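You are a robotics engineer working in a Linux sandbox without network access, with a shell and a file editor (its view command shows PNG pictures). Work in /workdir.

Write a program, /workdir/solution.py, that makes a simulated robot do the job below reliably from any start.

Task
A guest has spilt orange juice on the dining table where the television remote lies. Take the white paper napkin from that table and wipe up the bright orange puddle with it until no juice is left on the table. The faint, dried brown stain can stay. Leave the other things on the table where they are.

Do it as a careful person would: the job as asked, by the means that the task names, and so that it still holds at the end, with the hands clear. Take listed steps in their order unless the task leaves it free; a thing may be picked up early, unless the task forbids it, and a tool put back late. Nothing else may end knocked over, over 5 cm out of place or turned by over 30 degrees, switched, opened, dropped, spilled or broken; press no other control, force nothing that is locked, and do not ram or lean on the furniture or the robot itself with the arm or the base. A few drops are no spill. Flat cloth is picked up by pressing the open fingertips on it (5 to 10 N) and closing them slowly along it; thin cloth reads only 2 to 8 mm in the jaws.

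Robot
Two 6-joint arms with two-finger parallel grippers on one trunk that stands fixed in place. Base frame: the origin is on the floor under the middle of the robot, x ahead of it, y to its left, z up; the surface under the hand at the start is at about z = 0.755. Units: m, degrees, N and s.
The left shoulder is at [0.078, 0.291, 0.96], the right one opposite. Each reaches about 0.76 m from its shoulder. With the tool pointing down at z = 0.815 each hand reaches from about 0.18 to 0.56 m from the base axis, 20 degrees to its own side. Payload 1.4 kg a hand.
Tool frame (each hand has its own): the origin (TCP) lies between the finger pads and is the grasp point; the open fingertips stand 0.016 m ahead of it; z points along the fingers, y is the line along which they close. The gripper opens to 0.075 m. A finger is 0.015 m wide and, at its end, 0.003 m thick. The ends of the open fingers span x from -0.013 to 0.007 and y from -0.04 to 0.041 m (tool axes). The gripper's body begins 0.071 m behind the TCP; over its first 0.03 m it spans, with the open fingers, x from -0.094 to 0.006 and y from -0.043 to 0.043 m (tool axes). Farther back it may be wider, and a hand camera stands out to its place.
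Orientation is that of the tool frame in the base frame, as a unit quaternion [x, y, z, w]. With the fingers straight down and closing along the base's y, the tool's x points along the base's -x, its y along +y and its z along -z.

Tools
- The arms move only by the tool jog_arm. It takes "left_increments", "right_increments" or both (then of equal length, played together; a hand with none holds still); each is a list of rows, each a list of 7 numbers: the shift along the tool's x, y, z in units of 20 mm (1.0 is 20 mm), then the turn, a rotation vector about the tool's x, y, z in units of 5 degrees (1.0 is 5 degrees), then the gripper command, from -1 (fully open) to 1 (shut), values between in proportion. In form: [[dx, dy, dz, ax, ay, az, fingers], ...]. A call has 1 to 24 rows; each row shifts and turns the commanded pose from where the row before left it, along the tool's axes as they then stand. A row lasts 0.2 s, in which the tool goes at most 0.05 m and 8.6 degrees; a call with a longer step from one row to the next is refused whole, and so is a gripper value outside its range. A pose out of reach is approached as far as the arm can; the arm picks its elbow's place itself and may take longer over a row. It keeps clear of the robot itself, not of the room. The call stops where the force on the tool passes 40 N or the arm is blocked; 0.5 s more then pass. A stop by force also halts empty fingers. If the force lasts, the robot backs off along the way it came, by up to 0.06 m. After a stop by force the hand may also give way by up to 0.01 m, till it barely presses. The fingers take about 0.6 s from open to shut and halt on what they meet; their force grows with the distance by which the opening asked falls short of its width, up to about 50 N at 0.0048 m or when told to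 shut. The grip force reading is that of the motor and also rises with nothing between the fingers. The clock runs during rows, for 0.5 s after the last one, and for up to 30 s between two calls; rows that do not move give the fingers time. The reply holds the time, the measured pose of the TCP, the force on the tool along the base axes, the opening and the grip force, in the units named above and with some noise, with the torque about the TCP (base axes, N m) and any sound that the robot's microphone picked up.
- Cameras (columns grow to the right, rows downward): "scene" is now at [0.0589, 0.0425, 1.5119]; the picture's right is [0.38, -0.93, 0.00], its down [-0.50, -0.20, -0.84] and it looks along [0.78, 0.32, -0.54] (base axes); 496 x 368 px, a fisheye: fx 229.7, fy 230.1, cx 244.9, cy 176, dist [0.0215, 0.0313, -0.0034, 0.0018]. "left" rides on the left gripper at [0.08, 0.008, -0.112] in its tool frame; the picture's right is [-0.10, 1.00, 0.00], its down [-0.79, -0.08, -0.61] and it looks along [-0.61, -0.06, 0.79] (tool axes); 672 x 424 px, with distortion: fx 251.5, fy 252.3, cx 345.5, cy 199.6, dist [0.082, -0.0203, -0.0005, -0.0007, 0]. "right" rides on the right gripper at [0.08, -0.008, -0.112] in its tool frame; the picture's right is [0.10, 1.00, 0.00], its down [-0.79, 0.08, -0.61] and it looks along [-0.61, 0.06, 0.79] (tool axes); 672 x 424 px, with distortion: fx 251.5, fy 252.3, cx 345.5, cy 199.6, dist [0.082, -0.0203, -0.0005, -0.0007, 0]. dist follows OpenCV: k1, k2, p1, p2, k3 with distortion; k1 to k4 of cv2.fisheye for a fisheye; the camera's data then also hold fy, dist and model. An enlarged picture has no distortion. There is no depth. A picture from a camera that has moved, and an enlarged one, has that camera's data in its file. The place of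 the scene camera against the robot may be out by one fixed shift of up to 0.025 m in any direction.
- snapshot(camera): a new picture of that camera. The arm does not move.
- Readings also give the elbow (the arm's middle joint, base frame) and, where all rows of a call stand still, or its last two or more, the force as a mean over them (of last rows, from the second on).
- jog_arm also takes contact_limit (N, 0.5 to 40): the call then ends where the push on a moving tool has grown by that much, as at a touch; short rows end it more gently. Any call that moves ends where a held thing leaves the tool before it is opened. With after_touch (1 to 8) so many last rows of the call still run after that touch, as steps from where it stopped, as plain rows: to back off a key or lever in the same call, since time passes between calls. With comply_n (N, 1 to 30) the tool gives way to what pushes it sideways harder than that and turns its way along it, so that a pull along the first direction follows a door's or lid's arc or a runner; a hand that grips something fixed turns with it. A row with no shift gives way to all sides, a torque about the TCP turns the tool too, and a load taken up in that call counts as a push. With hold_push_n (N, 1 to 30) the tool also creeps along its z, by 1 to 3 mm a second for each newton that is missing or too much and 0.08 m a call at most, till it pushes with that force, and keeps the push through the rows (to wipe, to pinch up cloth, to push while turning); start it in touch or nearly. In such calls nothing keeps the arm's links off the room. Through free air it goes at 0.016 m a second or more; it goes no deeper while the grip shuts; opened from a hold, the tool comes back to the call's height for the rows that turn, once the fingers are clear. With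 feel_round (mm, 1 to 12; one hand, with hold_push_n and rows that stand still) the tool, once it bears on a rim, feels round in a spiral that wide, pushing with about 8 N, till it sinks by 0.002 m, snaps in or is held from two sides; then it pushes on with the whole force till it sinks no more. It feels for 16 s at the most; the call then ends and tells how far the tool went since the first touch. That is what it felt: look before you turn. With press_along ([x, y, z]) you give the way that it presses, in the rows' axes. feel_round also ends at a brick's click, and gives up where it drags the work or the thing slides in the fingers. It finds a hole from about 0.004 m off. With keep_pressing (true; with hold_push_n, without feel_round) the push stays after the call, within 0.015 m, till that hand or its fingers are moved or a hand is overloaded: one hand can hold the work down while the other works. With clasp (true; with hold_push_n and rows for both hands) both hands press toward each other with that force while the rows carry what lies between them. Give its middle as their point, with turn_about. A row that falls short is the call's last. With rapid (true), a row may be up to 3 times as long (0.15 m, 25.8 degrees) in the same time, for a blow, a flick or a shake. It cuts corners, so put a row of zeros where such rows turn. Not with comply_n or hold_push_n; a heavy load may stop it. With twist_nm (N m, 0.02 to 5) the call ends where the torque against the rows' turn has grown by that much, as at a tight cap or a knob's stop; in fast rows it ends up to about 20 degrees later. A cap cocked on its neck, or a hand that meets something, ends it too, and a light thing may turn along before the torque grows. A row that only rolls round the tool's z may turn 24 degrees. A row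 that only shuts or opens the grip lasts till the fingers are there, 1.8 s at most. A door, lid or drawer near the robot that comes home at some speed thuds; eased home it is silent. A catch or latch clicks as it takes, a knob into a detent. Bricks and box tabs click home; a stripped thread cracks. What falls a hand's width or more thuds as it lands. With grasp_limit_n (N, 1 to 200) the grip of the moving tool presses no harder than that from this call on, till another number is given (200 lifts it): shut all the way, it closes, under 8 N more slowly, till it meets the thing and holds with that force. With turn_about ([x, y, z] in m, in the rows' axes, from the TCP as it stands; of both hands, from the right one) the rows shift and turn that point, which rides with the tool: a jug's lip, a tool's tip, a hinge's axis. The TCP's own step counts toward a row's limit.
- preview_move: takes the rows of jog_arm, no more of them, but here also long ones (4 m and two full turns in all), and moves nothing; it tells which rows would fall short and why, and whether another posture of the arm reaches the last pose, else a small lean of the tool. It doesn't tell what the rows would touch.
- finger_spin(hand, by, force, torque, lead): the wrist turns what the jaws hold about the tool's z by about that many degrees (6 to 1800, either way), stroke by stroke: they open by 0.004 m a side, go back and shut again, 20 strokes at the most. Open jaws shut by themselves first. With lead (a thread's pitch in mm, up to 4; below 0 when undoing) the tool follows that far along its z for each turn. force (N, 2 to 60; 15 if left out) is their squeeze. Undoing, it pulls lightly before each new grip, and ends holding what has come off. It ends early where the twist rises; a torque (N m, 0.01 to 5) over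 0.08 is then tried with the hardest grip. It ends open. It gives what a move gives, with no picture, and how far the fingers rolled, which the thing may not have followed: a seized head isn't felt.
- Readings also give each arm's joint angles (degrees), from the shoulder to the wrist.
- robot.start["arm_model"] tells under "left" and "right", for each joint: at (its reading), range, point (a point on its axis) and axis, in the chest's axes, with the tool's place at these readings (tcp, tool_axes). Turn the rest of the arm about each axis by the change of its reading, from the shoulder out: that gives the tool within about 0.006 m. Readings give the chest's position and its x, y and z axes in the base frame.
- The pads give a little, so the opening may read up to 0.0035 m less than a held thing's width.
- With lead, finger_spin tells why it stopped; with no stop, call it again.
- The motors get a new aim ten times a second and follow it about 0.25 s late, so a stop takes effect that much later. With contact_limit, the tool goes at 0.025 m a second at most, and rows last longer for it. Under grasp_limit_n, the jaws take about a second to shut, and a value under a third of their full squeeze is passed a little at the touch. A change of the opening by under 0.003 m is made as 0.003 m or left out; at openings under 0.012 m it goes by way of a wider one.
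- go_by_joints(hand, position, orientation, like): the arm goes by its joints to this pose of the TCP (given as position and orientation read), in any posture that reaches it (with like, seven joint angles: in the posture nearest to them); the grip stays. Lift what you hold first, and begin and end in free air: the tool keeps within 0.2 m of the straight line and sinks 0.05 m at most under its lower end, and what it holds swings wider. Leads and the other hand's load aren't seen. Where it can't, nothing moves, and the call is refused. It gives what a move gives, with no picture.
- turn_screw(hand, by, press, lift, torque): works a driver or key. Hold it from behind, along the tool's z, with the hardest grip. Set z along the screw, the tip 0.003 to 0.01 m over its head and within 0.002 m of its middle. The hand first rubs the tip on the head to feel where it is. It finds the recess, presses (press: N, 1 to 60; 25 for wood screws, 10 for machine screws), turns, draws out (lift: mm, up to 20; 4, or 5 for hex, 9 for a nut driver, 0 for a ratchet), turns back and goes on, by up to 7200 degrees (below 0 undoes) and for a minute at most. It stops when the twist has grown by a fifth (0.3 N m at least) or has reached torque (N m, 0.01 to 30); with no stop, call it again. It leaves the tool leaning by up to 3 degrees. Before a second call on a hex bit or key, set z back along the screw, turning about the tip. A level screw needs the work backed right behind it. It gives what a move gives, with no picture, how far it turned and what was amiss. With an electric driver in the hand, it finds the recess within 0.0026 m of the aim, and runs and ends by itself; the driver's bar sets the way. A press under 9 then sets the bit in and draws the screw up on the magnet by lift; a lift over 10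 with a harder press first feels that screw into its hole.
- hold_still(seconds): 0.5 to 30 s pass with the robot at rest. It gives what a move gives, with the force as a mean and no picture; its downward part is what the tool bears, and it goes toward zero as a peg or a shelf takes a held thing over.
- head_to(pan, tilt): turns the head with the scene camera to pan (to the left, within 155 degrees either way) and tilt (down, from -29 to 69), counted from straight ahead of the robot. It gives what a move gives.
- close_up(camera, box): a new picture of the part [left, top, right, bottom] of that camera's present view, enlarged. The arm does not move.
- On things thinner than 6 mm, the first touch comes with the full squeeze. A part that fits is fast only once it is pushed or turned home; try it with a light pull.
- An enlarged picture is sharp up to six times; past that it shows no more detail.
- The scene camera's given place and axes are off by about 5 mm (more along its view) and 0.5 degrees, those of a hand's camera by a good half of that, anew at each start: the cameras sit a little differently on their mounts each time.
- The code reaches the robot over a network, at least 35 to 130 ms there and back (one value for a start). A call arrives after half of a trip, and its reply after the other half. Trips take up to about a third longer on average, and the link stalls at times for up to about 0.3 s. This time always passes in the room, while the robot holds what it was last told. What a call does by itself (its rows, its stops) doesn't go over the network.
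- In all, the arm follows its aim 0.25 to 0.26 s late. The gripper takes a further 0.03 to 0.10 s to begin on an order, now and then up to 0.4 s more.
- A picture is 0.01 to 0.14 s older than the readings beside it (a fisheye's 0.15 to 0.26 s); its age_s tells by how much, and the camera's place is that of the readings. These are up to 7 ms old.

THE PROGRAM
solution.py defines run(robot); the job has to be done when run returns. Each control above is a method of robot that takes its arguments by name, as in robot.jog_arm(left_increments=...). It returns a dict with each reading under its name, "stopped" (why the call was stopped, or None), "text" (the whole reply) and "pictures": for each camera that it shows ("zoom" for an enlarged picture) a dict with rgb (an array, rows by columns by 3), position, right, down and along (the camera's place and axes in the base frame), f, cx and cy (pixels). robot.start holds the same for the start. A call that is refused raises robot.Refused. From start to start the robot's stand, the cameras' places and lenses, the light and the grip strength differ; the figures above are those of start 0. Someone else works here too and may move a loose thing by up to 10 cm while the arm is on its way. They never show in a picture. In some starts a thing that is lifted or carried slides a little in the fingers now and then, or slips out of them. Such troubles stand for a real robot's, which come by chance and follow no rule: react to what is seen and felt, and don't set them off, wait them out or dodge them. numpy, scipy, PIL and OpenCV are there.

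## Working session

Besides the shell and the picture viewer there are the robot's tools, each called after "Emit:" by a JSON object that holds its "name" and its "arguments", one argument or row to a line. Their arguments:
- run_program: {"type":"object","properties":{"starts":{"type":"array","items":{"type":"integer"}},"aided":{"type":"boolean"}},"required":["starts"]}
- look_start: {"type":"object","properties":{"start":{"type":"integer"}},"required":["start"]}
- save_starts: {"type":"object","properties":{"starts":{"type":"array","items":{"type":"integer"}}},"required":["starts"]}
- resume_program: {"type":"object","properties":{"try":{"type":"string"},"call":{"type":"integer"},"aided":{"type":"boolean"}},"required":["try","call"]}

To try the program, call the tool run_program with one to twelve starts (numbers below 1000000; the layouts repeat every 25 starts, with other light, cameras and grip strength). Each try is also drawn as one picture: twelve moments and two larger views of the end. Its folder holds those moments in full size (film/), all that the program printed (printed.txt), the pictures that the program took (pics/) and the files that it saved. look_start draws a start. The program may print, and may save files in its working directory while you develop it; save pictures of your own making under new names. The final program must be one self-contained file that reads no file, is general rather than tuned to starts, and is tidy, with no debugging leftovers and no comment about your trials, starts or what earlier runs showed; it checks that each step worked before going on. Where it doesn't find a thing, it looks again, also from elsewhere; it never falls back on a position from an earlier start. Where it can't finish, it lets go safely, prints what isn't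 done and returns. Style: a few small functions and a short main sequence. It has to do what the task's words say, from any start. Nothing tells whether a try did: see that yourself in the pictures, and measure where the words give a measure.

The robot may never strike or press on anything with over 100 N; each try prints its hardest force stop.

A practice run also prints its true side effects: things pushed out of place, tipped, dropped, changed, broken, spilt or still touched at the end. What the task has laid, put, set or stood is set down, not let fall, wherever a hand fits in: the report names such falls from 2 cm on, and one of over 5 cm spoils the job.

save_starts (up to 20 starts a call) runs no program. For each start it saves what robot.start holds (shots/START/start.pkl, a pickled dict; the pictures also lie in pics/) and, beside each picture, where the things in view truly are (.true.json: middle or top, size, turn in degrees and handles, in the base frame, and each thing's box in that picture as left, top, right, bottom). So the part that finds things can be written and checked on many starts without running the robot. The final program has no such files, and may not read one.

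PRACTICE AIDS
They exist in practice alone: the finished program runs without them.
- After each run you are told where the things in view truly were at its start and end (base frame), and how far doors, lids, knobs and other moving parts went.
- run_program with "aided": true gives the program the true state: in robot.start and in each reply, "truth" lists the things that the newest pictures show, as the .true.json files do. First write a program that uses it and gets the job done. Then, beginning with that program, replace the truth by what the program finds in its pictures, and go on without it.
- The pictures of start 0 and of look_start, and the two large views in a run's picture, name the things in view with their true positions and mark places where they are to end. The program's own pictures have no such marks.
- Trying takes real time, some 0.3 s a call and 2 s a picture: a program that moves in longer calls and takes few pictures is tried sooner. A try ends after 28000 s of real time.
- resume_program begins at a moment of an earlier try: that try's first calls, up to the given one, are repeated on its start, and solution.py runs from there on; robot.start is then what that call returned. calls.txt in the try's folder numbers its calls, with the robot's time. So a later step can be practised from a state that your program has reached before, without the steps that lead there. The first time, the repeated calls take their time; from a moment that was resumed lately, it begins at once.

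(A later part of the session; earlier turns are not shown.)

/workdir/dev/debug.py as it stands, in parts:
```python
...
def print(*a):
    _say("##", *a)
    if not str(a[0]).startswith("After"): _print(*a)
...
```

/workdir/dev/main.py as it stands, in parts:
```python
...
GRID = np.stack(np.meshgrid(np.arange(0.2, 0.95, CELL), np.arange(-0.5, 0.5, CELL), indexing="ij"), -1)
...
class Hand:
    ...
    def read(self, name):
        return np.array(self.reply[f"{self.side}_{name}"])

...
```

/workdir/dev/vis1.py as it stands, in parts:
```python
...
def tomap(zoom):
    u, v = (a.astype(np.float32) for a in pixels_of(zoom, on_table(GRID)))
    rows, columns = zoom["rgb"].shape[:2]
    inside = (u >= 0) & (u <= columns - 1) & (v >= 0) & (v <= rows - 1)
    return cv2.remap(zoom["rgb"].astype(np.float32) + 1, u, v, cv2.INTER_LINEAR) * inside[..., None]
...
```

View /workdir/dev/t.png

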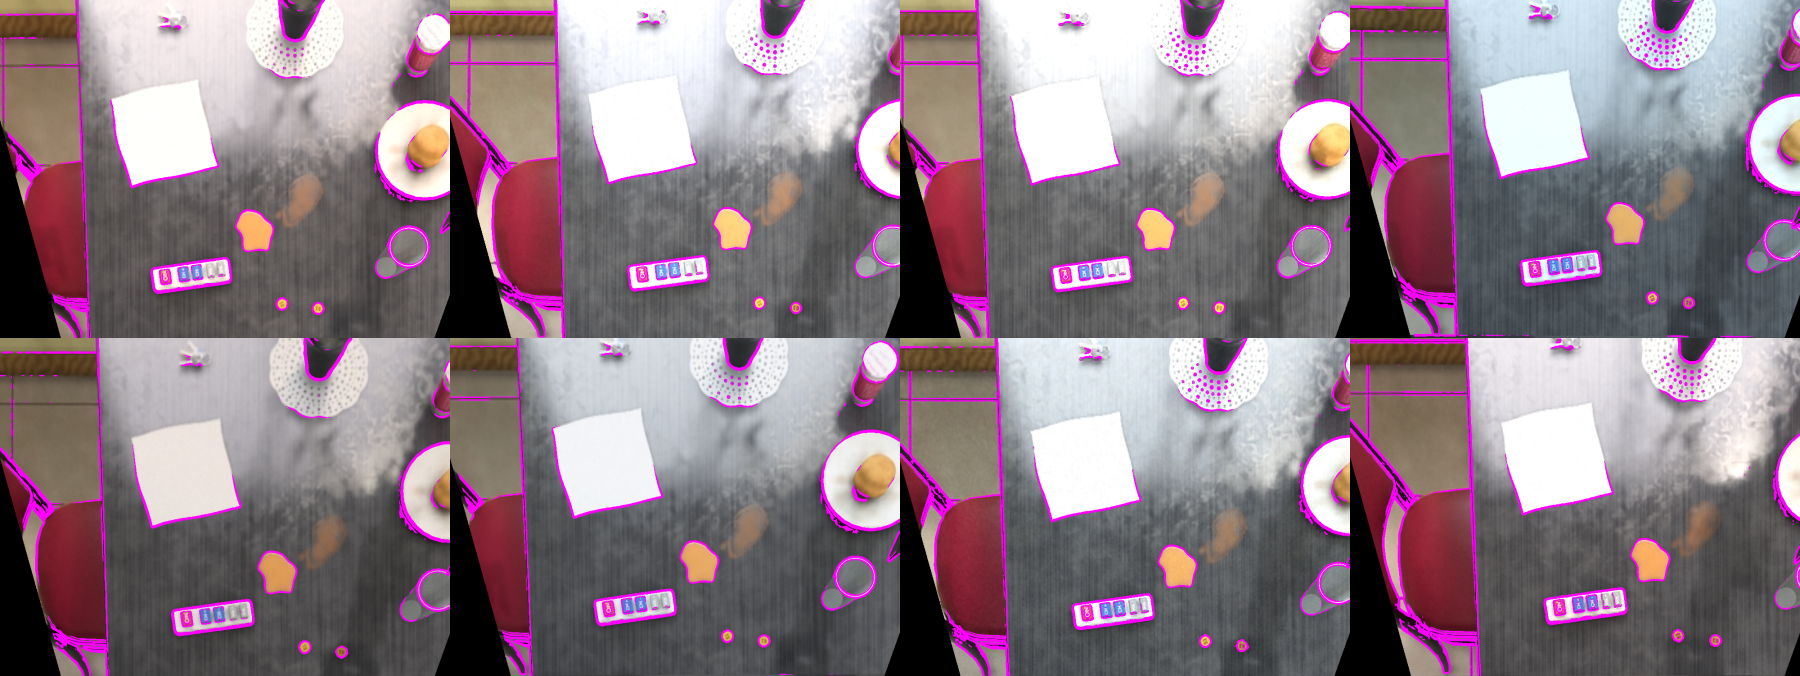

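```bash
cd /workdir && ls dev && cat dev/main.py
```

```text
cam.py
debug.py
e1.py
e2.py
e3.py
e4.py
e5.py
e6.py
fake.py
kin.py
lib.py
m0.png
m1.png
m2.png
m3.png
m4.png
m5.png
main.py
mk.sh
mont.py
ms.png
sheet.py
t.png
vis1.py
"""Take the paper napkin, wipe the orange juice off the table and lay the napkin back.

All seeing is done on maps: close-ups of the head camera, redrawn as the table top from above.
"""
import cv2
import numpy as np
from scipy import ndimage
from scipy.spatial.transform import Rotation

# The robot.
ARM_AXIS = {"left": np.array([0.06, 0.3]), "right": np.array([0.06, -0.3])}
SHOULDER_OUT, SHOULDER_Z = 0.02, 0.96
ARM_SPAN = 0.49                                   # shoulder to wrist, a little short of stretched
TIP = np.array([0.0, 0.0, 0.016])                 # fingertips, in the tool frame
WRIST = np.array([-0.0445, 0.0, -0.24])
CAMERA = np.array([0.08, 0.0, -0.112])
HALF_OPENING = 0.039
STIFFNESS = 300.0                                 # N per metre that the aim lies under the table
PINCH_REACH, WIPE_REACH = 0.59, 0.68              # from the arm's axis
OPEN, SHUT = -1.0, 1.0
HEAD_POSES = [(0, 58), (20, 50), (-20, 50), (0, 68)]

# The work.
TABLE_Z = 0.755
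CARRY_Z = TABLE_Z + 0.19
PINCH_FORCE, WIPE_FORCE = 7.5, 5.5
CLEARANCE = 0.06                                  # between the fingertips and other things
LANE, OVERRUN = 0.025, 0.025
MIN_ROUNDS, MAX_ROUNDS, MAX_ATTEMPTS = 2, 10, 12

# The maps.
CELL = 0.001
GRID = np.stack(np.meshgrid(np.arange(0.2, 0.95, CELL), np.arange(-0.5, 0.5, CELL), indexing="ij"), -1)
WHOLE_TABLE = ((0.55, 0.0), 0.38)
TABLE_PARTS = [((x, y), 0.24) for x in (0.65, 0.45) for y in (0.15, -0.15, 0.0, 0.3, -0.3)]


class Setback(Exception):
    """A step went wrong and can be tried again."""


class GiveUp(Exception):
    """The job cannot be finished."""


# ---------------------------------------------------------------- moving

class Hand:
    """One arm. Keeps track of the commanded pose, from which the rows of a move are counted."""

    def __init__(self, robot, side):
        self.robot, self.side, self.axis = robot, side, ARM_AXIS[side]
        self.reply = robot.start
        self.aim = self.pose()
        self.fingers = OPEN
        self.holding = False
        self.level = 0.0                          # roll at which both fingertips meet the table
        self.wipe_spin = -90.0 if side == "left" else 90.0   # keeps the hand's camera high

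    def read(self, name):
        return np.array(self.reply[f"{self.side}_{name}"])

    def pose(self):
        return self.read("position"), Rotation.from_quat(self.read("orientation"))

    def point(self, in_tool):
        position, turn = self.pose()
        return position + turn.apply(in_tool)

    def feels_cloth(self):
        return self.fingers == SHUT and self.read("finger_gap") > 0.0006

    def jog(self, rows):
        for first in range(0, len(rows), 24):
            part = np.array(rows[first:first + 24], float).tolist()
            self.reply = self.robot.jog_arm(**{f"{self.side}_increments": part})
            if self.holding and not self.feels_cloth():
                self.holding = False
                raise Setback("the napkin slipped out of the fingers")
            if self.reply["stopped"] or "out of reach" in self.reply["text"]:
                raise Setback(self.reply["stopped"] or "a pose was out of reach")

    def posture(self, tip, spin, roll):
        """The orientation that reaches tip with the fingers leaning outward as little as can be."""
        bearing = np.arctan2(*(tip[:2] - self.axis)[::-1])
        shoulder = np.r_[self.axis + SHOULDER_OUT * np.array([np.cos(bearing), np.sin(bearing)]), SHOULDER_Z]
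        for lean in np.arange(15, 55, 0.5):
            turn = (Rotation.from_euler("ZXY", [np.degrees(bearing), roll, 180 - lean], degrees=True)
                    * Rotation.from_euler("z", spin, degrees=True))
            if np.linalg.norm(tip + turn.apply(WRIST - TIP) - shoulder) <= ARM_SPAN:
                break
        return turn

    def rows_to(self, goal, goal_turn, step):
        position, turn = self.aim
        shift, twist = goal - position, (turn.inv() * goal_turn).as_rotvec()
        count = int(max(1, np.ceil(np.linalg.norm(shift) / step), np.ceil(np.degrees(np.linalg.norm(twist)) / 7)))
        self.aim = goal, goal_turn
        return [[*(turn * Rotation.from_rotvec(twist * i / count)).inv().apply(shift / count / 0.02),
                 *np.degrees(twist / count) / 5, self.fingers] for i in range(count)]

    def go(self, *tips, spin=0.0, roll=0.0, step=0.035, rest=0):
        """Lead the fingertips through these points, then stand still for some rows."""
        rows = []
        for tip in np.array(tips, float):
            turn = self.posture(tip, spin, roll)
            rows += self.rows_to(tip - turn.apply(TIP), turn, step)
        self.jog(rows)
        if rest:
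            self.jog([[0] * 6 + [self.fingers]] * rest)

    def press(self, spot, force, **posture):
        """Bear on the table with about this force. Returns the height of the aim that does it."""
        z = TABLE_Z - 0.015
        for _ in range(5):
            self.go([*spot, z], step=0.012, rest=3, **posture)
            if self.point(TIP)[2] > TABLE_Z + 0.022:
                raise Setback("something lies under the fingertips")
            missing = force - self.read("mean force")[2]
            deeper = max(z - missing / STIFFNESS, TABLE_Z - 0.045)
            if z - deeper < 0.002:
                break
            z = deeper
        return self.aim[0][2] + self.aim[1].apply(TIP)[2]

    def set_fingers(self, goal, rows=4):
        steps = np.linspace(self.fingers, goal, rows + 1)[1:]
        self.fingers = goal
        self.jog([[0] * 6 + [value] for value in [*steps, goal]])

    def rise(self):
        """Go straight up from wherever the hand has got to, and count anew from there."""
        position, turn = self.aim = self.pose()
        height = np.clip(TABLE_Z + 0.1 - position[2], 0.0, 0.08)
        rows = self.rows_to(position + [0, 0, height], turn, 0.02)
        self.reply = self.robot.jog_arm(**{f"{self.side}_increments": np.array(rows).tolist()})
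        self.aim = self.pose()
        self.holding = self.holding and self.feels_cloth()

    def park(self):
        """Take the empty hand out of the head camera's way."""
        self.fingers = OPEN
        self.go([0.27, 1.4 * self.axis[1], 0.98], step=0.045)


# ---------------------------------------------------------------- maps

def cell_of(spot):
    index = np.round((np.asarray(spot)[..., :2] - GRID[0, 0]) / CELL).astype(int)
    return tuple(np.clip(index, 0, np.array(GRID.shape[:2]) - 1).T)


def distance_from(spot):
    return np.linalg.norm(GRID - spot, axis=-1)


def distance_to(mask):
    return np.minimum(cv2.distanceTransform((~mask).astype(np.uint8), cv2.DIST_L2, 5) * CELL, 1.0)


def grow(mask, by):
    return distance_to(mask) <= by


def thick_part(mask, radius):
    return grow(distance_to(~mask) > radius, radius)


def area(mask):
    return mask.sum() * CELL ** 2


def blobs(mask, least_area):
    labels, _ = ndimage.label(mask)
    return [labels == n for n in np.flatnonzero(np.bincount(labels.ravel()) * CELL ** 2 >= least_area) if n]


def best_spot(score):
    return GRID[np.unravel_index(np.argmax(score), score.shape)]


def blur(image, cells):
    return cv2.GaussianBlur(image.astype(np.float32), (0, 0), cells)


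def pixels_of(picture, points):
    offset = points - np.asarray(picture["position"])
    x, y, z = (offset @ np.asarray(picture[axis]) for axis in ("right", "down", "along"))
    if picture.get("model") == "fisheye":
        radius = np.hypot(x, y) + 1e-9
        angle = np.arctan2(radius, z)
        scale = angle * np.polyval([*picture["dist"][::-1], 1], angle ** 2) / radius
    else:
        scale = 1 / np.maximum(z, 1e-6)
    return (picture["cx"] + picture["f"] * x * scale,
            picture["cy"] + picture.get("fy", picture["f"]) * y * scale)


def on_table(spots):
    return np.concatenate([spots, np.full_like(spots[..., :1], TABLE_Z)], -1)


def matched(view, reference):
    """The view, brought to the exposure and colour cast of the reference."""
    both = (view.min(-1) > 0) & (reference.min(-1) > 0)
    return view * np.median(reference[both] / view[both], axis=0)


def balanced(view):
    """The view in units of the table's own colour."""
    return view / np.median(view[view.min(-1) > 0], axis=0)


class Eyes:
    """The head camera."""

    def __init__(self, robot):
        self.robot, self.head_pose, self.picture = robot, None, None

    def turn(self, head_pose):
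        if head_pose != self.head_pose:
            self.head_pose = head_pose
            self.robot.head_to(pan=head_pose[0], tilt=head_pose[1])
            self.robot.hold_still(seconds=0.5)
            self.picture = self.robot.snapshot(camera="scene")["pictures"]["scene"]

    def look(self, centre, half):
        """A map of the square round centre; black where it is not in the picture."""
        corners = np.asarray(centre) + half * np.array([[-1, -1], [-1, 1], [1, -1], [1, 1]])
        rows, columns = self.picture["rgb"].shape[:2]
        u, v = pixels_of(self.picture, on_table(corners))
        box = np.clip([u.min(), v.min(), u.max(), v.max()], 0, [columns - 1, rows - 1] * 2)
        zoom = self.robot.close_up(camera="scene", box=box.astype(int).tolist())["pictures"]["zoom"]
        u, v = (a.astype(np.float32) for a in pixels_of(zoom, on_table(GRID)))
        rows, columns = zoom["rgb"].shape[:2]
        inside = (u >= 0) & (u <= columns - 1) & (v >= 0) & (v <= rows - 1)
        return cv2.remap(zoom["rgb"].astype(np.float32) + 1, u, v, cv2.INTER_LINEAR) * inside[..., None]

    def search(self, find, squares, what):
        """Look at one square after the other, then from other head poses, till find gives a mask."""
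        for head_pose in HEAD_POSES:
            self.turn(head_pose)
            for square in squares:
                found = find(self.look(*square))
                if found is not None:
                    return found
        raise GiveUp(f"I cannot find the {what}")

    def hidden_by(self, hand):
        """The part of the table that the arm, and what hangs from it, may cover."""
        tip, wrist, elbow = hand.point(TIP), hand.point(WRIST), hand.read("elbow")
        links = [(np.r_[hand.axis, SHOULDER_Z], elbow, 0.06), (elbow, wrist, 0.06),
                 (wrist, hand.point([-0.045, 0, -0.08]), 0.07), (hand.point([-0.03, 0, -0.06]), tip, 0.05),
                 (hand.point([-0.03, 0, -0.13]), hand.point(CAMERA), 0.035)]
        if hand.holding:
            links.append((tip, on_table(tip[:2]), 0.07))
        eye, mask = np.asarray(self.picture["position"]), np.zeros(GRID.shape[:2], np.uint8)
        for start, end, radius in links:
            for point in np.linspace(start, end, 20):
                spread = (eye[2] - TABLE_Z) / max(eye[2] - point[2], 0.1)
                row, column = ((eye + (point - eye) * spread)[:2] - GRID[0, 0]) / CELL
                cv2.circle(mask, (int(column), int(row)), int(radius * spread / CELL), 1, -1)
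        return mask > 0


# ---------------------------------------------------------------- finding things

def flat_napkin(view):
    """A white, plain, nearly square sheet: plates and doilies are round, glare is ragged."""
    white = blur(view.mean(-1), 1.5)
    for share in np.arange(0.7, 0.995, 0.02):
        for blob in blobs(thick_part(white > share * white.max(), 0.004), 0.012):
            sides = np.array(cv2.minAreaRect(np.argwhere(blob).astype(np.float32))[1]) * CELL
            whole = white[grow(blob, 0.008)].min() > 1
            if whole and area(blob) > 0.86 * sides.prod() and 0.8 * sides.max() < sides.min() < 0.35:
                return blob
    return None


def bright_puddle(view):
    """The largest bright orange patch that has the dark table, not a plate, round it."""
    view = balanced(view)
    red, green, blue = np.moveaxis(blur(view, 1), -1, 0)
    hue = (green - blue) / np.maximum(red - blue, 1e-3)
    orange = (red > 2.05) & (blue < 0.62 * red) & (hue > 0.3) & (hue < 0.73)
    puddles = [blob for blob in blobs(thick_part(orange, 0.003), 0.0008)
               if 0.3 < np.median(blue[grow(blob, 0.025) & ~grow(blob, 0.01)]) < 1.5]
    return max(puddles, key=area, default=None)


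def edges(view):
    """Outlines of the things on the table."""
    seen = ~grow(view.min(-1) <= 0, 0.008)
    shade = np.log(blur(view.mean(-1), 1.5) + 1e-3)
    return seen & (np.hypot(*np.gradient(shade)) > 0.075)


class Table:
    """What is known of the table: the puddle, the napkin's place and how it looks without the two."""

    def __init__(self, eyes):
        self.eyes = eyes
        self.puddle = eyes.search(bright_puddle, [WHOLE_TABLE, *TABLE_PARTS], "puddle")
        self.middle = GRID[self.puddle].mean(0)
        self.napkin = eyes.search(flat_napkin, [WHOLE_TABLE, *TABLE_PARTS], "napkin")
        self.napkin_place = self.last_seen = GRID[self.napkin].mean(0)
        self.rounds = 0
        view = balanced(self.sharp_view())
        covered = grow(self.napkin, 0.012) | grow(self.puddle, 0.006)
        keep = ~covered & (view.min(-1) > 0)
        filled = blur(view * keep[..., None], 35) / (blur(keep, 35)[..., None] + 1e-9)
        self.bare = np.where(covered[..., None], filled, view)
        self.room = distance_to(edges(view) & ~grow(covered, 0.003))

    def sharp_view(self):
        """The whole table, with sharper close-ups laid in round the puddle."""
        self.eyes.turn(HEAD_POSES[0])
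        view = self.eyes.look(*WHOLE_TABLE)
        for offset in ((1, 1), (1, -1), (-1, 1), (-1, -1)):
            part = self.eyes.look(self.middle + 0.08 * np.array(offset), 0.12)
            view = np.where(part > 0, matched(part, view), view)
        return view

    def pale(self, view):
        """What has become clearly lighter than the bare table and is not the colour of juice."""
        red, green, blue = np.moveaxis(blur(view, 1), -1, 0)
        lighter = (green > 1.35 * blur(self.bare[..., 1], 2)) & (self.bare.min(-1) > 0)
        return lighter & ((green - blue > 0.62 * (red - blue)) & (blue > 0.53 * red) | (blue > 0.75 * red))

    def any_napkin(self, view):
        """The napkin, flat or crumpled and wet."""
        flat = flat_napkin(view)
        if flat is not None:
            return flat
        pale = ~grow(~grow(self.pale(matched(view, self.bare)), 0.004), 0.004)
        heaps = blobs(thick_part(pale, 0.01) & (self.room > 0.01), 0.0015)
        return min(heaps, key=lambda heap: distance_from(self.last_seen)[heap].min(), default=None)

    def find_napkin(self):
        squares = [(self.last_seen, 0.24), WHOLE_TABLE]
        self.napkin = self.eyes.search(self.any_napkin, squares, "napkin")
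        self.last_seen = GRID[self.napkin].mean(0)

    def napkin_has_moved(self, hand):
        """Whether the napkin's outline, as far as the arm lets it be seen, is no longer where it was."""
        view = matched(self.eyes.look(self.last_seen, 0.24), self.bare)
        dark_table = (blur(self.bare[..., 1], 2) < 1.4) & (self.room > 0.02) & (view.min(-1) > 0)
        differs = (self.pale(view) != self.napkin) & dark_table & ~self.eyes.hidden_by(hand)
        return area(thick_part(differs, 0.006) & grow(self.napkin, 0.1)) > 0.0015

    def juice(self, hand):
        """What is more orange than the bare table with its old stain. Also notes the room between things."""
        view = matched(self.sharp_view(), self.bare)
        red, green, blue = np.moveaxis(blur(view, 0.7), -1, 0)
        before = ndimage.maximum_filter(blur(self.bare[..., 0] - self.bare[..., 2], 0.7), 3)
        orange = (red - blue > 0.17 * red) & (red - blue > before + 0.12) & (self.bare.min(-1) > 0)
        hidden = self.eyes.hidden_by(hand)
        cover = hidden if hand.holding else hidden | self.napkin
        labels, _ = ndimage.label(grow(orange | self.pale(view) & (self.room > 0.01), 0.002) | cover)
        cover = np.isin(labels, np.unique(labels[cover]))
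        labels, count = ndimage.label(orange & ~cover & self.wetted())
        sums = [ndimage.sum(a, labels, np.arange(count + 1)) for a in (green - blue, red - blue)]
        hue = (sums[0] / np.maximum(sums[1], 1e-6))[labels]
        juice = (labels > 0) & (hue > 0.25) & (hue < 0.7)
        outlines = edges(view) & ~grow(cover | juice, 0.008)
        self.room = distance_to(outlines | cover & (self.room == 0))
        return juice

    def wetted(self):
        """Where the napkin can have carried juice: round the puddle and on the way to its own place."""
        way = np.zeros(GRID.shape[:2], bool)
        way[cell_of(np.linspace(self.middle, self.napkin_place, 50))] = True
        return grow(way | self.puddle, 0.13)

    def free_place(self, hand):
        """The spot nearest to the napkin's own place that is in easy reach and has room for it."""
        in_reach = distance_from(hand.axis) < PINCH_REACH - 0.03
        room = np.minimum(np.minimum(self.room, distance_to(self.puddle) - 0.05), 0.12)
        return best_spot(np.where(in_reach, 3 * room - distance_from(self.napkin_place), -np.inf))


# ---------------------------------------------------------------- the steps

def pinch_spot(hand, table, reach, half_opening):
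    """The spot in reach at which both fingertips stand deepest in the napkin, and that depth."""
    depth = distance_to(~table.napkin)
    spots = GRID[table.napkin]
    radius = np.linalg.norm(spots - hand.axis, axis=1)
    across = half_opening * ((spots - hand.axis) / radius[:, None]) @ [[0, 1], [-1, 0]]
    tips = np.minimum(depth[cell_of(spots + across)], depth[cell_of(spots - across)])
    room = np.minimum(table.room[cell_of(spots + across)], table.room[cell_of(spots - across)])
    score = np.where((radius <= reach) & (room > 0.035), (tips + depth[table.napkin]) / 2, 0.0)
    return spots[np.argmax(score)], score.max()


def feel_level(hand, spot):
    """Rock the open hand on the table: it stands lowest at the roll where both fingertips touch."""
    z = hand.press(spot, WIPE_FORCE, roll=hand.level - 8)
    rolls, heights = [], []
    for roll in (-5, -2, 1, 4, 8, 5, 2, -1, -4, -8):
        hand.go([*spot, z], roll=hand.level + roll)
        rolls.append(np.arcsin(hand.pose()[1].as_matrix()[2, 1]))
        heights.append(hand.point(TIP + [0.007, 0, 0])[2])
    guesses = hand.level + np.arange(-7, 7, 0.1)
    misfit = [np.std(heights - HALF_OPENING * np.abs(rolls - np.radians(guess))) for guess in guesses]
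    hand.level = float(np.clip(guesses[np.argmin(misfit)], -8, 8))


def draw_nearer(hand, table):
    """Slide a napkin that lies too far to be pinched toward the free place, under the shut fingers."""
    spot, depth = pinch_spot(hand, table, WIPE_REACH + 0.03, 0.0)
    if depth < 0.008:
        raise GiveUp("the napkin lies out of reach or against another thing")
    way = table.free_place(hand) - spot
    goal = spot + way * min(1.0, 0.13 / np.linalg.norm(way))
    hand.fingers = SHUT
    hand.go([*spot, TABLE_Z + 0.13], [*spot, TABLE_Z + 0.04], spin=hand.wipe_spin)
    z = hand.press(spot, WIPE_FORCE, spin=hand.wipe_spin)
    hand.go([*goal, z], spin=hand.wipe_spin, step=0.01)
    hand.go([*goal, TABLE_Z + 0.12], spin=hand.wipe_spin)
    table.last_seen = table.last_seen + goal - spot


def take_napkin(hand, table):
    """Press the open fingertips on the napkin, close them slowly and lift it."""
    hand.park()
    table.find_napkin()
    spot, depth = pinch_spot(hand, table, PINCH_REACH, HALF_OPENING)
    if depth < min(0.03, 0.6 * pinch_spot(hand, table, np.inf, HALF_OPENING)[1]) or depth == 0:
        draw_nearer(hand, table)
        raise Setback("the napkin had to be drawn nearer first")
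    hand.go([*spot, TABLE_Z + 0.13], [*spot, TABLE_Z + 0.03])
    if table.napkin_has_moved(hand):
        raise Setback("the napkin has been moved")
    feel_level(hand, spot)
    hand.go([*spot, TABLE_Z + 0.025], roll=hand.level)
    hand.press(spot, PINCH_FORCE, roll=hand.level)
    hand.set_fingers(SHUT, rows=16)
    hand.holding = hand.feels_cloth()
    if not hand.holding:
        raise Setback("the fingers closed on nothing")
    hand.go([*spot, TABLE_Z + 0.08], roll=hand.level, step=0.015)


def wiping_path(hand, table, juice, along):
    """Lanes to and fro over the juice, bent away from other things. It begins on the napkin's side."""
    across = np.array([-along[1], along[0]])
    u, v = GRID[juice] @ along, GRID[juice] @ across
    if (table.napkin_place - table.middle) @ across > 0:
        across, v = -across, -v
    count = int(np.ceil(np.ptp(v) / LANE + 1e-6))
    forward = (table.napkin_place - table.middle) @ along < 0
    corners = []
    for lane in v.min() + np.ptp(v) * (np.arange(count) + 0.5) / count:
        wet = u[np.abs(v - lane) <= 0.8 * LANE]
        if wet.size:
            ends = [wet.min() - OVERRUN, wet.max() + OVERRUN][::1 if forward else -1]
            corners += [end * along + lane * across for end in ends]
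            forward = not forward
    path = np.concatenate([np.linspace(a, b, int(np.linalg.norm(b - a) / 0.009) + 2)[1:]
                           for a, b in zip(corners, corners[1:])])
    allowed = (table.room >= CLEARANCE) & (distance_from(hand.axis) <= WIPE_REACH)
    nearest = ndimage.distance_transform_edt(~allowed, return_distances=False, return_indices=True)
    return GRID[tuple(index[cell_of(path)] for index in nearest)]


def wipe(hand, table, path):
    """Come down at a slant, so that the napkin spreads out behind the fingers, and follow the path."""
    back = table.napkin_place - path[0]
    above = path[0] + 0.08 * back / max(np.linalg.norm(back), 0.08)
    hand.go([*above, CARRY_Z - 0.03], spin=hand.wipe_spin)
    table.last_seen = path.mean(0)
    hand.go([*path[0], TABLE_Z + 0.015], spin=hand.wipe_spin, step=0.025)
    z = hand.press(path[0], WIPE_FORCE, spin=hand.wipe_spin)
    hand.go(*[[*spot, z] for spot in path], spin=hand.wipe_spin, step=0.012)
    hand.go([*path[-1], CARRY_Z - 0.04], spin=hand.wipe_spin, step=0.025)


def wipe_until_clean(hand, table):
    """Wipe lengthwise and crosswise by turns, and look after each round with the napkin held aside."""
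    while True:
        hand.go([*table.free_place(hand), CARRY_Z], spin=hand.wipe_spin, rest=2)
        juice = table.juice(hand)
        print(f"After {table.rounds} rounds, {area(juice) * 1e4:.2f} cm2 of juice are to be seen.")
        if table.rounds < MIN_ROUNDS:
            juice = juice | table.puddle
        if not juice.any() or table.rounds >= MAX_ROUNDS:
            return
        wipe(hand, table, wiping_path(hand, table, juice, np.eye(2)[1 - table.rounds % 2]))
        table.rounds += 1


def lay_down(hand, table):
    """Let the napkin settle on the free place, open the fingers on the table and take them away."""
    place = table.last_seen = table.free_place(hand)
    inward = (hand.axis - place) / np.linalg.norm(hand.axis - place)
    end = place + 0.03 * inward
    hand.go([*(place - 0.04 * inward), CARRY_Z - 0.03])
    hand.go([*end, TABLE_Z - 0.005], step=0.02, rest=2)
    hand.holding = False
    hand.set_fingers(OPEN, rows=6)
    hand.go([*end, TABLE_Z + 0.06], step=0.012)
    hand.go([*end, TABLE_Z + 0.15])
    hand.park()


def clean_table(hand, table):
    """Do the steps, again after a setback, till the napkin lies on the table and no juice is left."""
    for _ in range(MAX_ATTEMPTS):
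        try:
            if not hand.holding:
                take_napkin(hand, table)
            wipe_until_clean(hand, table)
            lay_down(hand, table)
            table.find_napkin()
            if not table.juice(hand).any():
                return
            if table.rounds >= MAX_ROUNDS:
                raise GiveUp("some juice is still on the table")
        except Setback as setback:
            print(f"Trying again: {setback}.")
            hand.rise()
    raise GiveUp("the napkin could not be kept in hand until the table was clean")


def let_go(robot, hand, table):
    """Leave things safe: the napkin on the table and the hand clear."""
    try:
        hand.rise()
        if hand.holding:
            lay_down(hand, table)
        hand.park()
    except (Setback, robot.Refused) as problem:
        print(f"Not done: the hand could not be taken clear ({problem}).")


def run(robot):
    hands = [Hand(robot, side) for side in ARM_AXIS]
    hand, table = hands[0], None
    try:
        for each in hands:
            each.park()
        table = Table(Eyes(robot))
        hand = min(hands, key=lambda each: np.linalg.norm(table.napkin_place - each.axis))
        clean_table(hand, table)
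        print("Done: the juice is wiped up and the napkin lies on the table again.")
    except (GiveUp, Setback, robot.Refused) as problem:
        print(f"Not done: the juice may not all be wiped up, as {problem}.")
        let_go(robot, hand, table)
```

```bash
cd /workdir && cat dev/debug.py && cat dev/vis1.py && cat dev/fake.py && cat dev/kin.py && ls runs
```

```text
# ======== development wrapper ========
import pickle as _pk
_log = open("log.txt", "w")
_count = [0]
def _say(*a):
    _log.write(" ".join(str(x) for x in a) + "\n"); _log.flush()
_print = print
def print(*a):
    _say("##", *a)
    if not str(a[0]).startswith("After"): _print(*a)
class _Spy:
    def __init__(s, robot): s._r = robot; s.start = robot.start; s.Refused = robot.Refused; s.n = 0
    def __getattr__(s, name):
        def call(**kw):
            o = getattr(s._r, name)(**kw); s.n += 1
            if name == "jog_arm":
                h = "left" if "left_increments" in kw else "right"
                r = Rotation.from_quat(o[h + "_orientation"]); tip = np.array(o[h + "_position"]) + r.apply(TIP)
                _say(f"{s.n} t={o['time_s']:.1f} {h[0]} n={len(kw[h+'_increments'])} tip={tip.round(4)} lean={np.degrees(np.arccos(-r.as_matrix()[2,2])):.0f} F={o[h+'_contact_force']} mF={o.get(h+'_mean force',[0,0,''])[2]} gap={o[h+'_finger_gap']} {o['stopped'] or ''}")
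                for ln in o["text"].split("\n"):
                    if not ln.startswith(("left_", "right_", "chest", "head", "time_s", "left joints", "right joints", "stopped")) and ln: _say("    >>", ln[:200])
            return o
        return call
def _show(name, view, *masks):
    im = np.clip(view / max(1e-6, np.median(view[view.min(-1) > 0])) * 90, 0, 255).astype(np.uint8).copy()
    for m, c in zip(masks, [(0, 255, 0), (0, 160, 255), (255, 0, 255), (255, 0, 0)]):
        if m is not None: im[grow(m, 0.002) & ~m] = c
    _count[0] += 1
    cv2.imwrite(f"d{_count[0]:02d}_{name}.jpg", im[::-1, ::-1, ::-1])
_sharp = Table.sharp_view
def _sv(self):
    self._v = _sharp(self); return self._v
Table.sharp_view = _sv
_juice = Table.juice
def _j(self, hand):
    j = _juice(self, hand)
    _show("juice", self._v, grow(j, 0.002), self.eyes.hidden_by(hand), self.room < CLEARANCE, None if hand.holding else self.napkin); return j
Table.juice = _j
_look = Eyes.look
def _l(self, *a):
    self._v = _look(self, *a); return self._v
Eyes.look = _l
_find = Table.find_napkin
def _f(self):
    _find(self); _show("napkin", self.eyes._v, self.napkin); _say("napkin", self.last_seen.round(3), area(self.napkin))
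Table.find_napkin = _f
_moved = Table.napkin_has_moved
def _m(self, hand):
    r = _moved(self, hand); _say("level0", hand.level); _show("moved%d" % r, self.eyes._v, self.napkin, self.eyes.hidden_by(hand), self.pale(matched(self.eyes._v, self.bare))); return r
Table.napkin_has_moved = _m
_feel = feel_level
def feel_level(hand, spot):
    _feel(hand, spot); _say("level", round(hand.level, 2), "spot", spot.round(3))
_wipe = wipe
def wipe(hand, table, path):
    m = np.zeros(GRID.shape[:2], bool); m[cell_of(path)] = True
    _show("path", table._v, m); _wipe(hand, table, path)
_run = run
def run(robot):
    _run(_Spy(robot))
import sys, pickle, time; sys.path.insert(0,'/workdir/dev')
from main import *
def tomap(zoom):
    u, v = (a.astype(np.float32) for a in pixels_of(zoom, on_table(GRID)))
    rows, columns = zoom["rgb"].shape[:2]
    inside = (u >= 0) & (u <= columns - 1) & (v >= 0) & (v <= rows - 1)
    return cv2.remap(zoom["rgb"].astype(np.float32) + 1, u, v, cv2.INTER_LINEAR) * inside[..., None]
if __name__=='__main__':
  ims=[]
  for s in [12,23,50,11,19,6,24,4]:
    L=lambda n:pickle.load(open(f'/workdir/runs/010_start{s}/{n}.pkl','rb'))
    w=tomap(L('wide')['pictures']['zoom']); n=tomap(L('nap')['pictures']['zoom'])
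    t=time.time(); a=flat_napkin(w); t1=time.time()-t; b=flat_napkin(n); p=bright_puddle(w)
    f=lambda m:None if m is None else (GRID[m].mean(0).round(3).tolist(),round(area(m),4))
    print(s,f(a),f(b),f(p),round(t1,1))
    im=np.clip(w,0,255).astype(np.uint8); im[edges(balanced(w))]=(255,0,255)
    ims.append(cv2.resize(im[::-1,::-1,::-1],(450,338),interpolation=cv2.INTER_AREA))
  cv2.imwrite('/workdir/dev/t.png',np.vstack([np.hstack(ims[:4]),np.hstack(ims[4:])]))
"""Kinematic stand-in, only to catch programming slips."""
import sys, os, pickle, json, runpy, numpy as np, tempfile
from scipy.spatial.transform import Rotation as R
sys.path.insert(0,'/workdir/dev'); import kin
class Fake:
    class Refused(Exception): pass
    def __init__(s):
        s.start=pickle.load(open('/workdir/shots/0/start.pkl','rb')); s.t=0
        s.c={h:[np.array(s.start[h+'_position']),R.from_quat(s.start[h+'_orientation'])] for h in('left','right')}
        s.g={'left':-1,'right':-1}; s.q={h:None for h in s.c}
        s.s0=pickle.load(open('/workdir/runs/004_start0/s0.pkl','rb')); s.z0=pickle.load(open('/workdir/runs/004_start0/z0.pkl','rb'))
    def out(s,pics=None):
        o={**s.start,**s.s0}; o['pictures']=pics or {}; o['time_s']=s.t; o['text']=''; o['stopped']=None
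        for h,(p,r) in s.c.items():
            tip=p+r.apply([0,0,0.016]); pen=max(0,0.755-tip[2])
            o[h+'_position']=list(p+[0,0,pen]); o[h+'_orientation']=list(r.as_quat()); o[h+'_finger_gap']=max(0.003,0.0375*(1-s.g[h]))
            o[h+'_contact_force']=o[h+'_mean force']=[0,0,pen*220]
        return o
    def jog_arm(s,left_increments=None,right_increments=None,**k):
        for h,rows in(('left',left_increments),('right',right_increments)):
            if rows is None: continue
            json.dumps(rows); assert 1<=len(rows)<=24
            for w in rows:
                assert len(w)==7 and -1<=w[6]<=1 and np.linalg.norm(w[:3])<=2.5 and (np.linalg.norm(w[3:6])*5<=8.6),w
                p,r=s.c[h]; s.c[h]=[p+r.apply(np.array(w[:3])*.02),r*R.from_rotvec(np.radians(np.array(w[3:6])*5))]; s.g[h]=w[6]; s.t+=.2
            q,e=kin.ik(h,s.c[h][0],s.c[h][1].as_matrix(),s.q[h]); s.q[h]=q
            if e>2e-3: print('FAKE: out of reach',h,s.c[h][0].round(3),e,file=sys.stderr)
        s.t+=.6; return s.out()
    def head_to(s,pan,tilt): return s.out()
    def hold_still(s,seconds): return s.out()
    def snapshot(s,camera): return s.out({camera:(s.s0 if camera=='scene' else s.start)['pictures'][camera]})
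    def close_up(s,camera,box): json.dumps(box); return s.out(s.z0['pictures'])
if __name__=='__main__':
    os.chdir(tempfile.mkdtemp()); f=Fake(); runpy.run_path('/workdir/solution.py')['run'](f); print('FAKE ok',f.t,file=sys.stderr)
import numpy as np, pickle
from scipy.spatial.transform import Rotation as R
from scipy.optimize import least_squares
d=pickle.load(open('/workdir/shots/0/start.pkl','rb'))
M=d['arm_model']; CH=np.array([0,0,0.96])
def fk(h,q,pts=False):
    m=M[h]; Rm=np.eye(3); t=np.zeros(3); P=[]
    for i in range(7):
        a=np.array(m['axis'][i]); p=np.array(m['point'][i])
        P.append(Rm@p+t+CH)
        if not a.any(): continue
        r=R.from_rotvec(a/np.linalg.norm(a)*np.radians(q[i]-m['at'][i])).as_matrix()
        t=t+Rm@(p-r@p); Rm=Rm@r
    p=Rm@np.array(m['tcp'])+t+CH; A=Rm@np.array(m['tool_axes']).T
    return (p,A,P) if pts else (p,A)
def ik(h,p,A,q0=None):
    m=M[h]; idx=[0,1,3,4,5,6]; rg=np.array(m['range'])[idx]
    q0=np.array(m['at'] if q0 is None else q0,float)
    def full(x):
        q=np.zeros(7); q[idx]=x; return q
    def f(x):
        pp,AA=fk(h,full(x)); return np.r_[pp-p,0.2*R.from_matrix(AA@A.T).as_rotvec()]
    s=least_squares(f,np.clip(q0[idx],rg[:,0]+.1,rg[:,1]-.1),bounds=(rg[:,0],rg[:,1]))
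    return full(s.x),np.linalg.norm(s.fun)
def ori(yaw,tilt):
    D=np.diag([-1.,1,-1])
    return R.from_euler('z',yaw,degrees=True).as_matrix()@R.from_euler('y',-tilt,degrees=True).as_matrix()@D
if __name__=='__main__':
    for tilt in [0,10,20,30,40,50,60]:
        A=ori(0,tilt); best=None
        for r in np.arange(0.3,0.85,0.005):
            tip=np.array([0.06+r,0.3,0.755]); q,e=ik('left',tip-0.016*A[:,2],A)
            if e<1e-3: best=(r,q.round(0))
        print(tilt,A[:,2].round(2),best)
002_start1
004_start0
005_start0
006_start0
006_start1
006_start2
007_start0
007_start1
007_start2
008_start0
009_start0
010_start11
010_start12
010_start19
010_start23
010_start24
010_start4
010_start50
010_start6
```

```bash
cd /workdir && cat > dev/vis2.py <<'E'
import sys, pickle, time; sys.path.insert(0,'/workdir/dev')
from vis1 import *
ims=[]
for s in [12,23,50,11,19,6,24,4]:
    L=lambda n:pickle.load(open(f'/workdir/runs/010_start{s}/{n}.pkl','rb'))
    w=tomap(L('wide')['pictures']['zoom'])
    ok=w.min(-1)>0
    g=w.mean(-1)[ok]
    near=ok&(GRID[...,0]>0.25)&(GRID[...,0]<0.6)&(abs(GRID[...,1])<0.3)
    print(s,np.percentile(g,[5,15,25,35,50,65]).round(),np.median(w[ok],0),np.median(w[near],0))
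    if s in (12,19): ims.append(np.clip(w,0,255).astype(np.uint8)[::-1,::-1,::-1])
cv2.imwrite('/workdir/dev/t.png',cv2.resize(np.hstack(ims),None,fx=0.8,fy=0.8,interpolation=cv2.INTER_AREA))
E
python3 dev/vis2.py
```

```text
12 [ 67.  81.  88.  95. 116. 170.] [136.2207   115.109375 101.41016 ] [98.140625 92.49609  91.16113 ]
23 [ 74.  90.  99. 107. 135. 182.] [153.40625 135.45752 120.05078] [109.64795  107.427734 108.52344 ]
50 [ 75.  91.  99. 107. 132. 188.] [149.15625 133.15527 119.36914] [106.62598 106.25    106.66797]
11 [ 59.  73.  82.  89. 110. 151.] [115.97656  111.012695 106.265625] [82.49414 89.71094 95.67139]
19 [ 54.  65.  72.  78. 100. 137.] [114.9375  100.26172  86.53125] [80.90723 77.78125 77.59375]
6 [ 61.  73.  79.  86. 105. 151.] [115.453125 104.30078   97.71484 ] [83.02539 84.625   87.15625]
24 [ 64.  77.  85.  92. 114. 159.] [127.31055 115.80762 105.29492] [90.26318 91.9375  94.25879]
4 [ 59.  72.  80.  86. 102. 147.] [122.80078 100.75     92.27344] [90.930176 84.79297  84.88867 ]
```

View /workdir/dev/t.png

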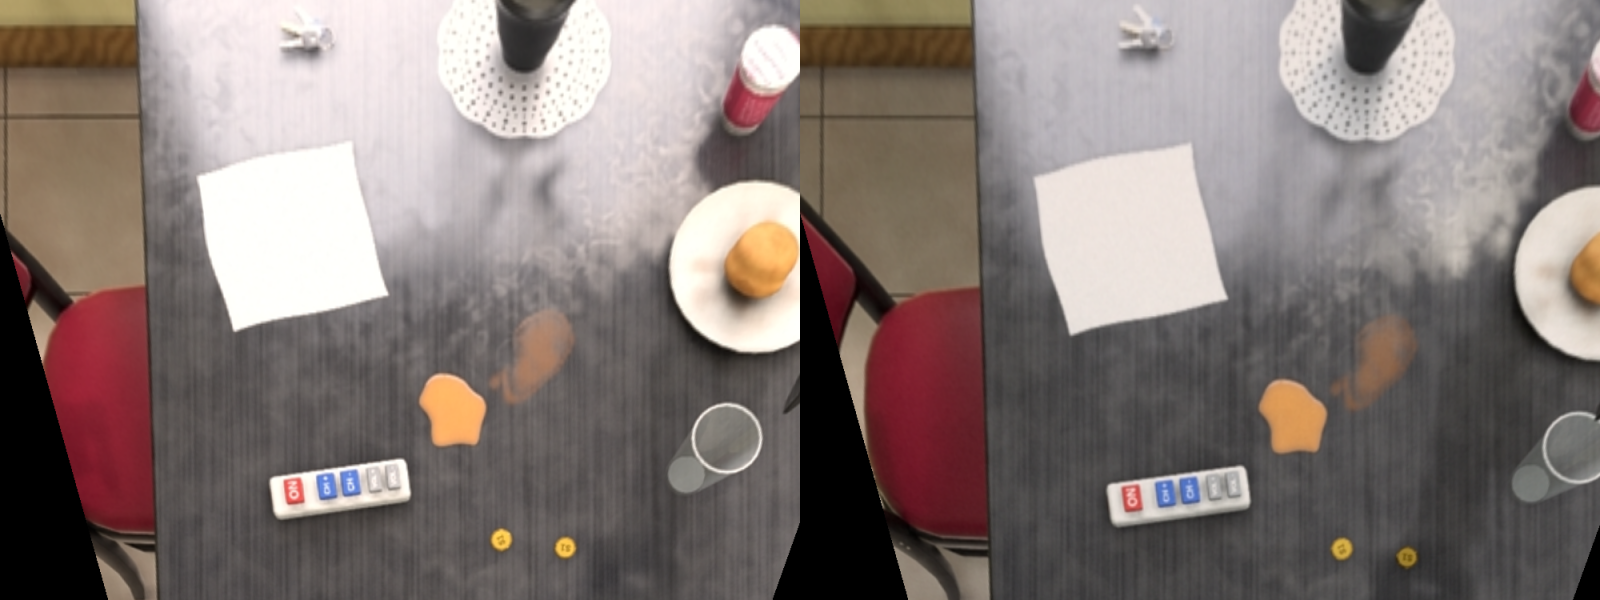

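```bash
cd /workdir && python3 - <<'E'
s=open('dev/main.py').read()
s=s.replace('''    """The view in units of the table's own colour."""
    return view / np.median(view[view.min(-1) > 0], axis=0)
''','''    """The view in units of the table's own colour: the darker half of all that is nearly grey."""
    grey = view[view.min(-1) > 0.7 * view.max(-1)]
    return view / np.median(grey[grey[:, 1] <= np.median(grey[:, 1])], axis=0)
''')
open('dev/main.py','w').write(s)
E
python3 dev/vis1.py; cat dev/main.py dev/debug.py > solution.py; python3 dev/fake.py
```

```text
12 ([0.657, 0.136], np.float64(0.0395)) ([0.656, 0.136], np.float64(0.0399)) ([0.435, -0.067], np.float64(0.005)) 0.3
23 ([0.666, 0.075], np.float64(0.04)) ([0.664, 0.075], np.float64(0.0409)) ([0.439, -0.128], np.float64(0.005)) 0.3
50 ([0.663, 0.135], np.float64(0.0391)) ([0.662, 0.135], np.float64(0.0408)) ([0.438, -0.069], np.float64(0.0049)) 0.3
11 ([0.677, 0.093], np.float64(0.041)) ([0.676, 0.092], np.float64(0.0406)) ([0.451, -0.112], np.float64(0.0052)) 0.2
19 ([0.654, 0.089], np.float64(0.0416)) ([0.652, 0.089], np.float64(0.0407)) ([0.427, -0.117], np.float64(0.0053)) 0.1
6 ([0.676, 0.153], np.float64(0.0413)) ([0.674, 0.153], np.float64(0.041)) ([0.45, -0.055], np.float64(0.0052)) 0.2
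24 ([0.668, 0.09], np.float64(0.0416)) ([0.667, 0.09], np.float64(0.0414)) ([0.44, -0.117], np.float64(0.0053)) 0.2
4 ([0.686, 0.043], np.float64(0.0429)) ([0.685, 0.043], np.float64(0.0433)) ([0.454, -0.168], np.float64(0.0054)) 0.2
Not done: the juice may not all be wiped up, as some juice is still on the table.FAKE ok 356.19999999999186
```

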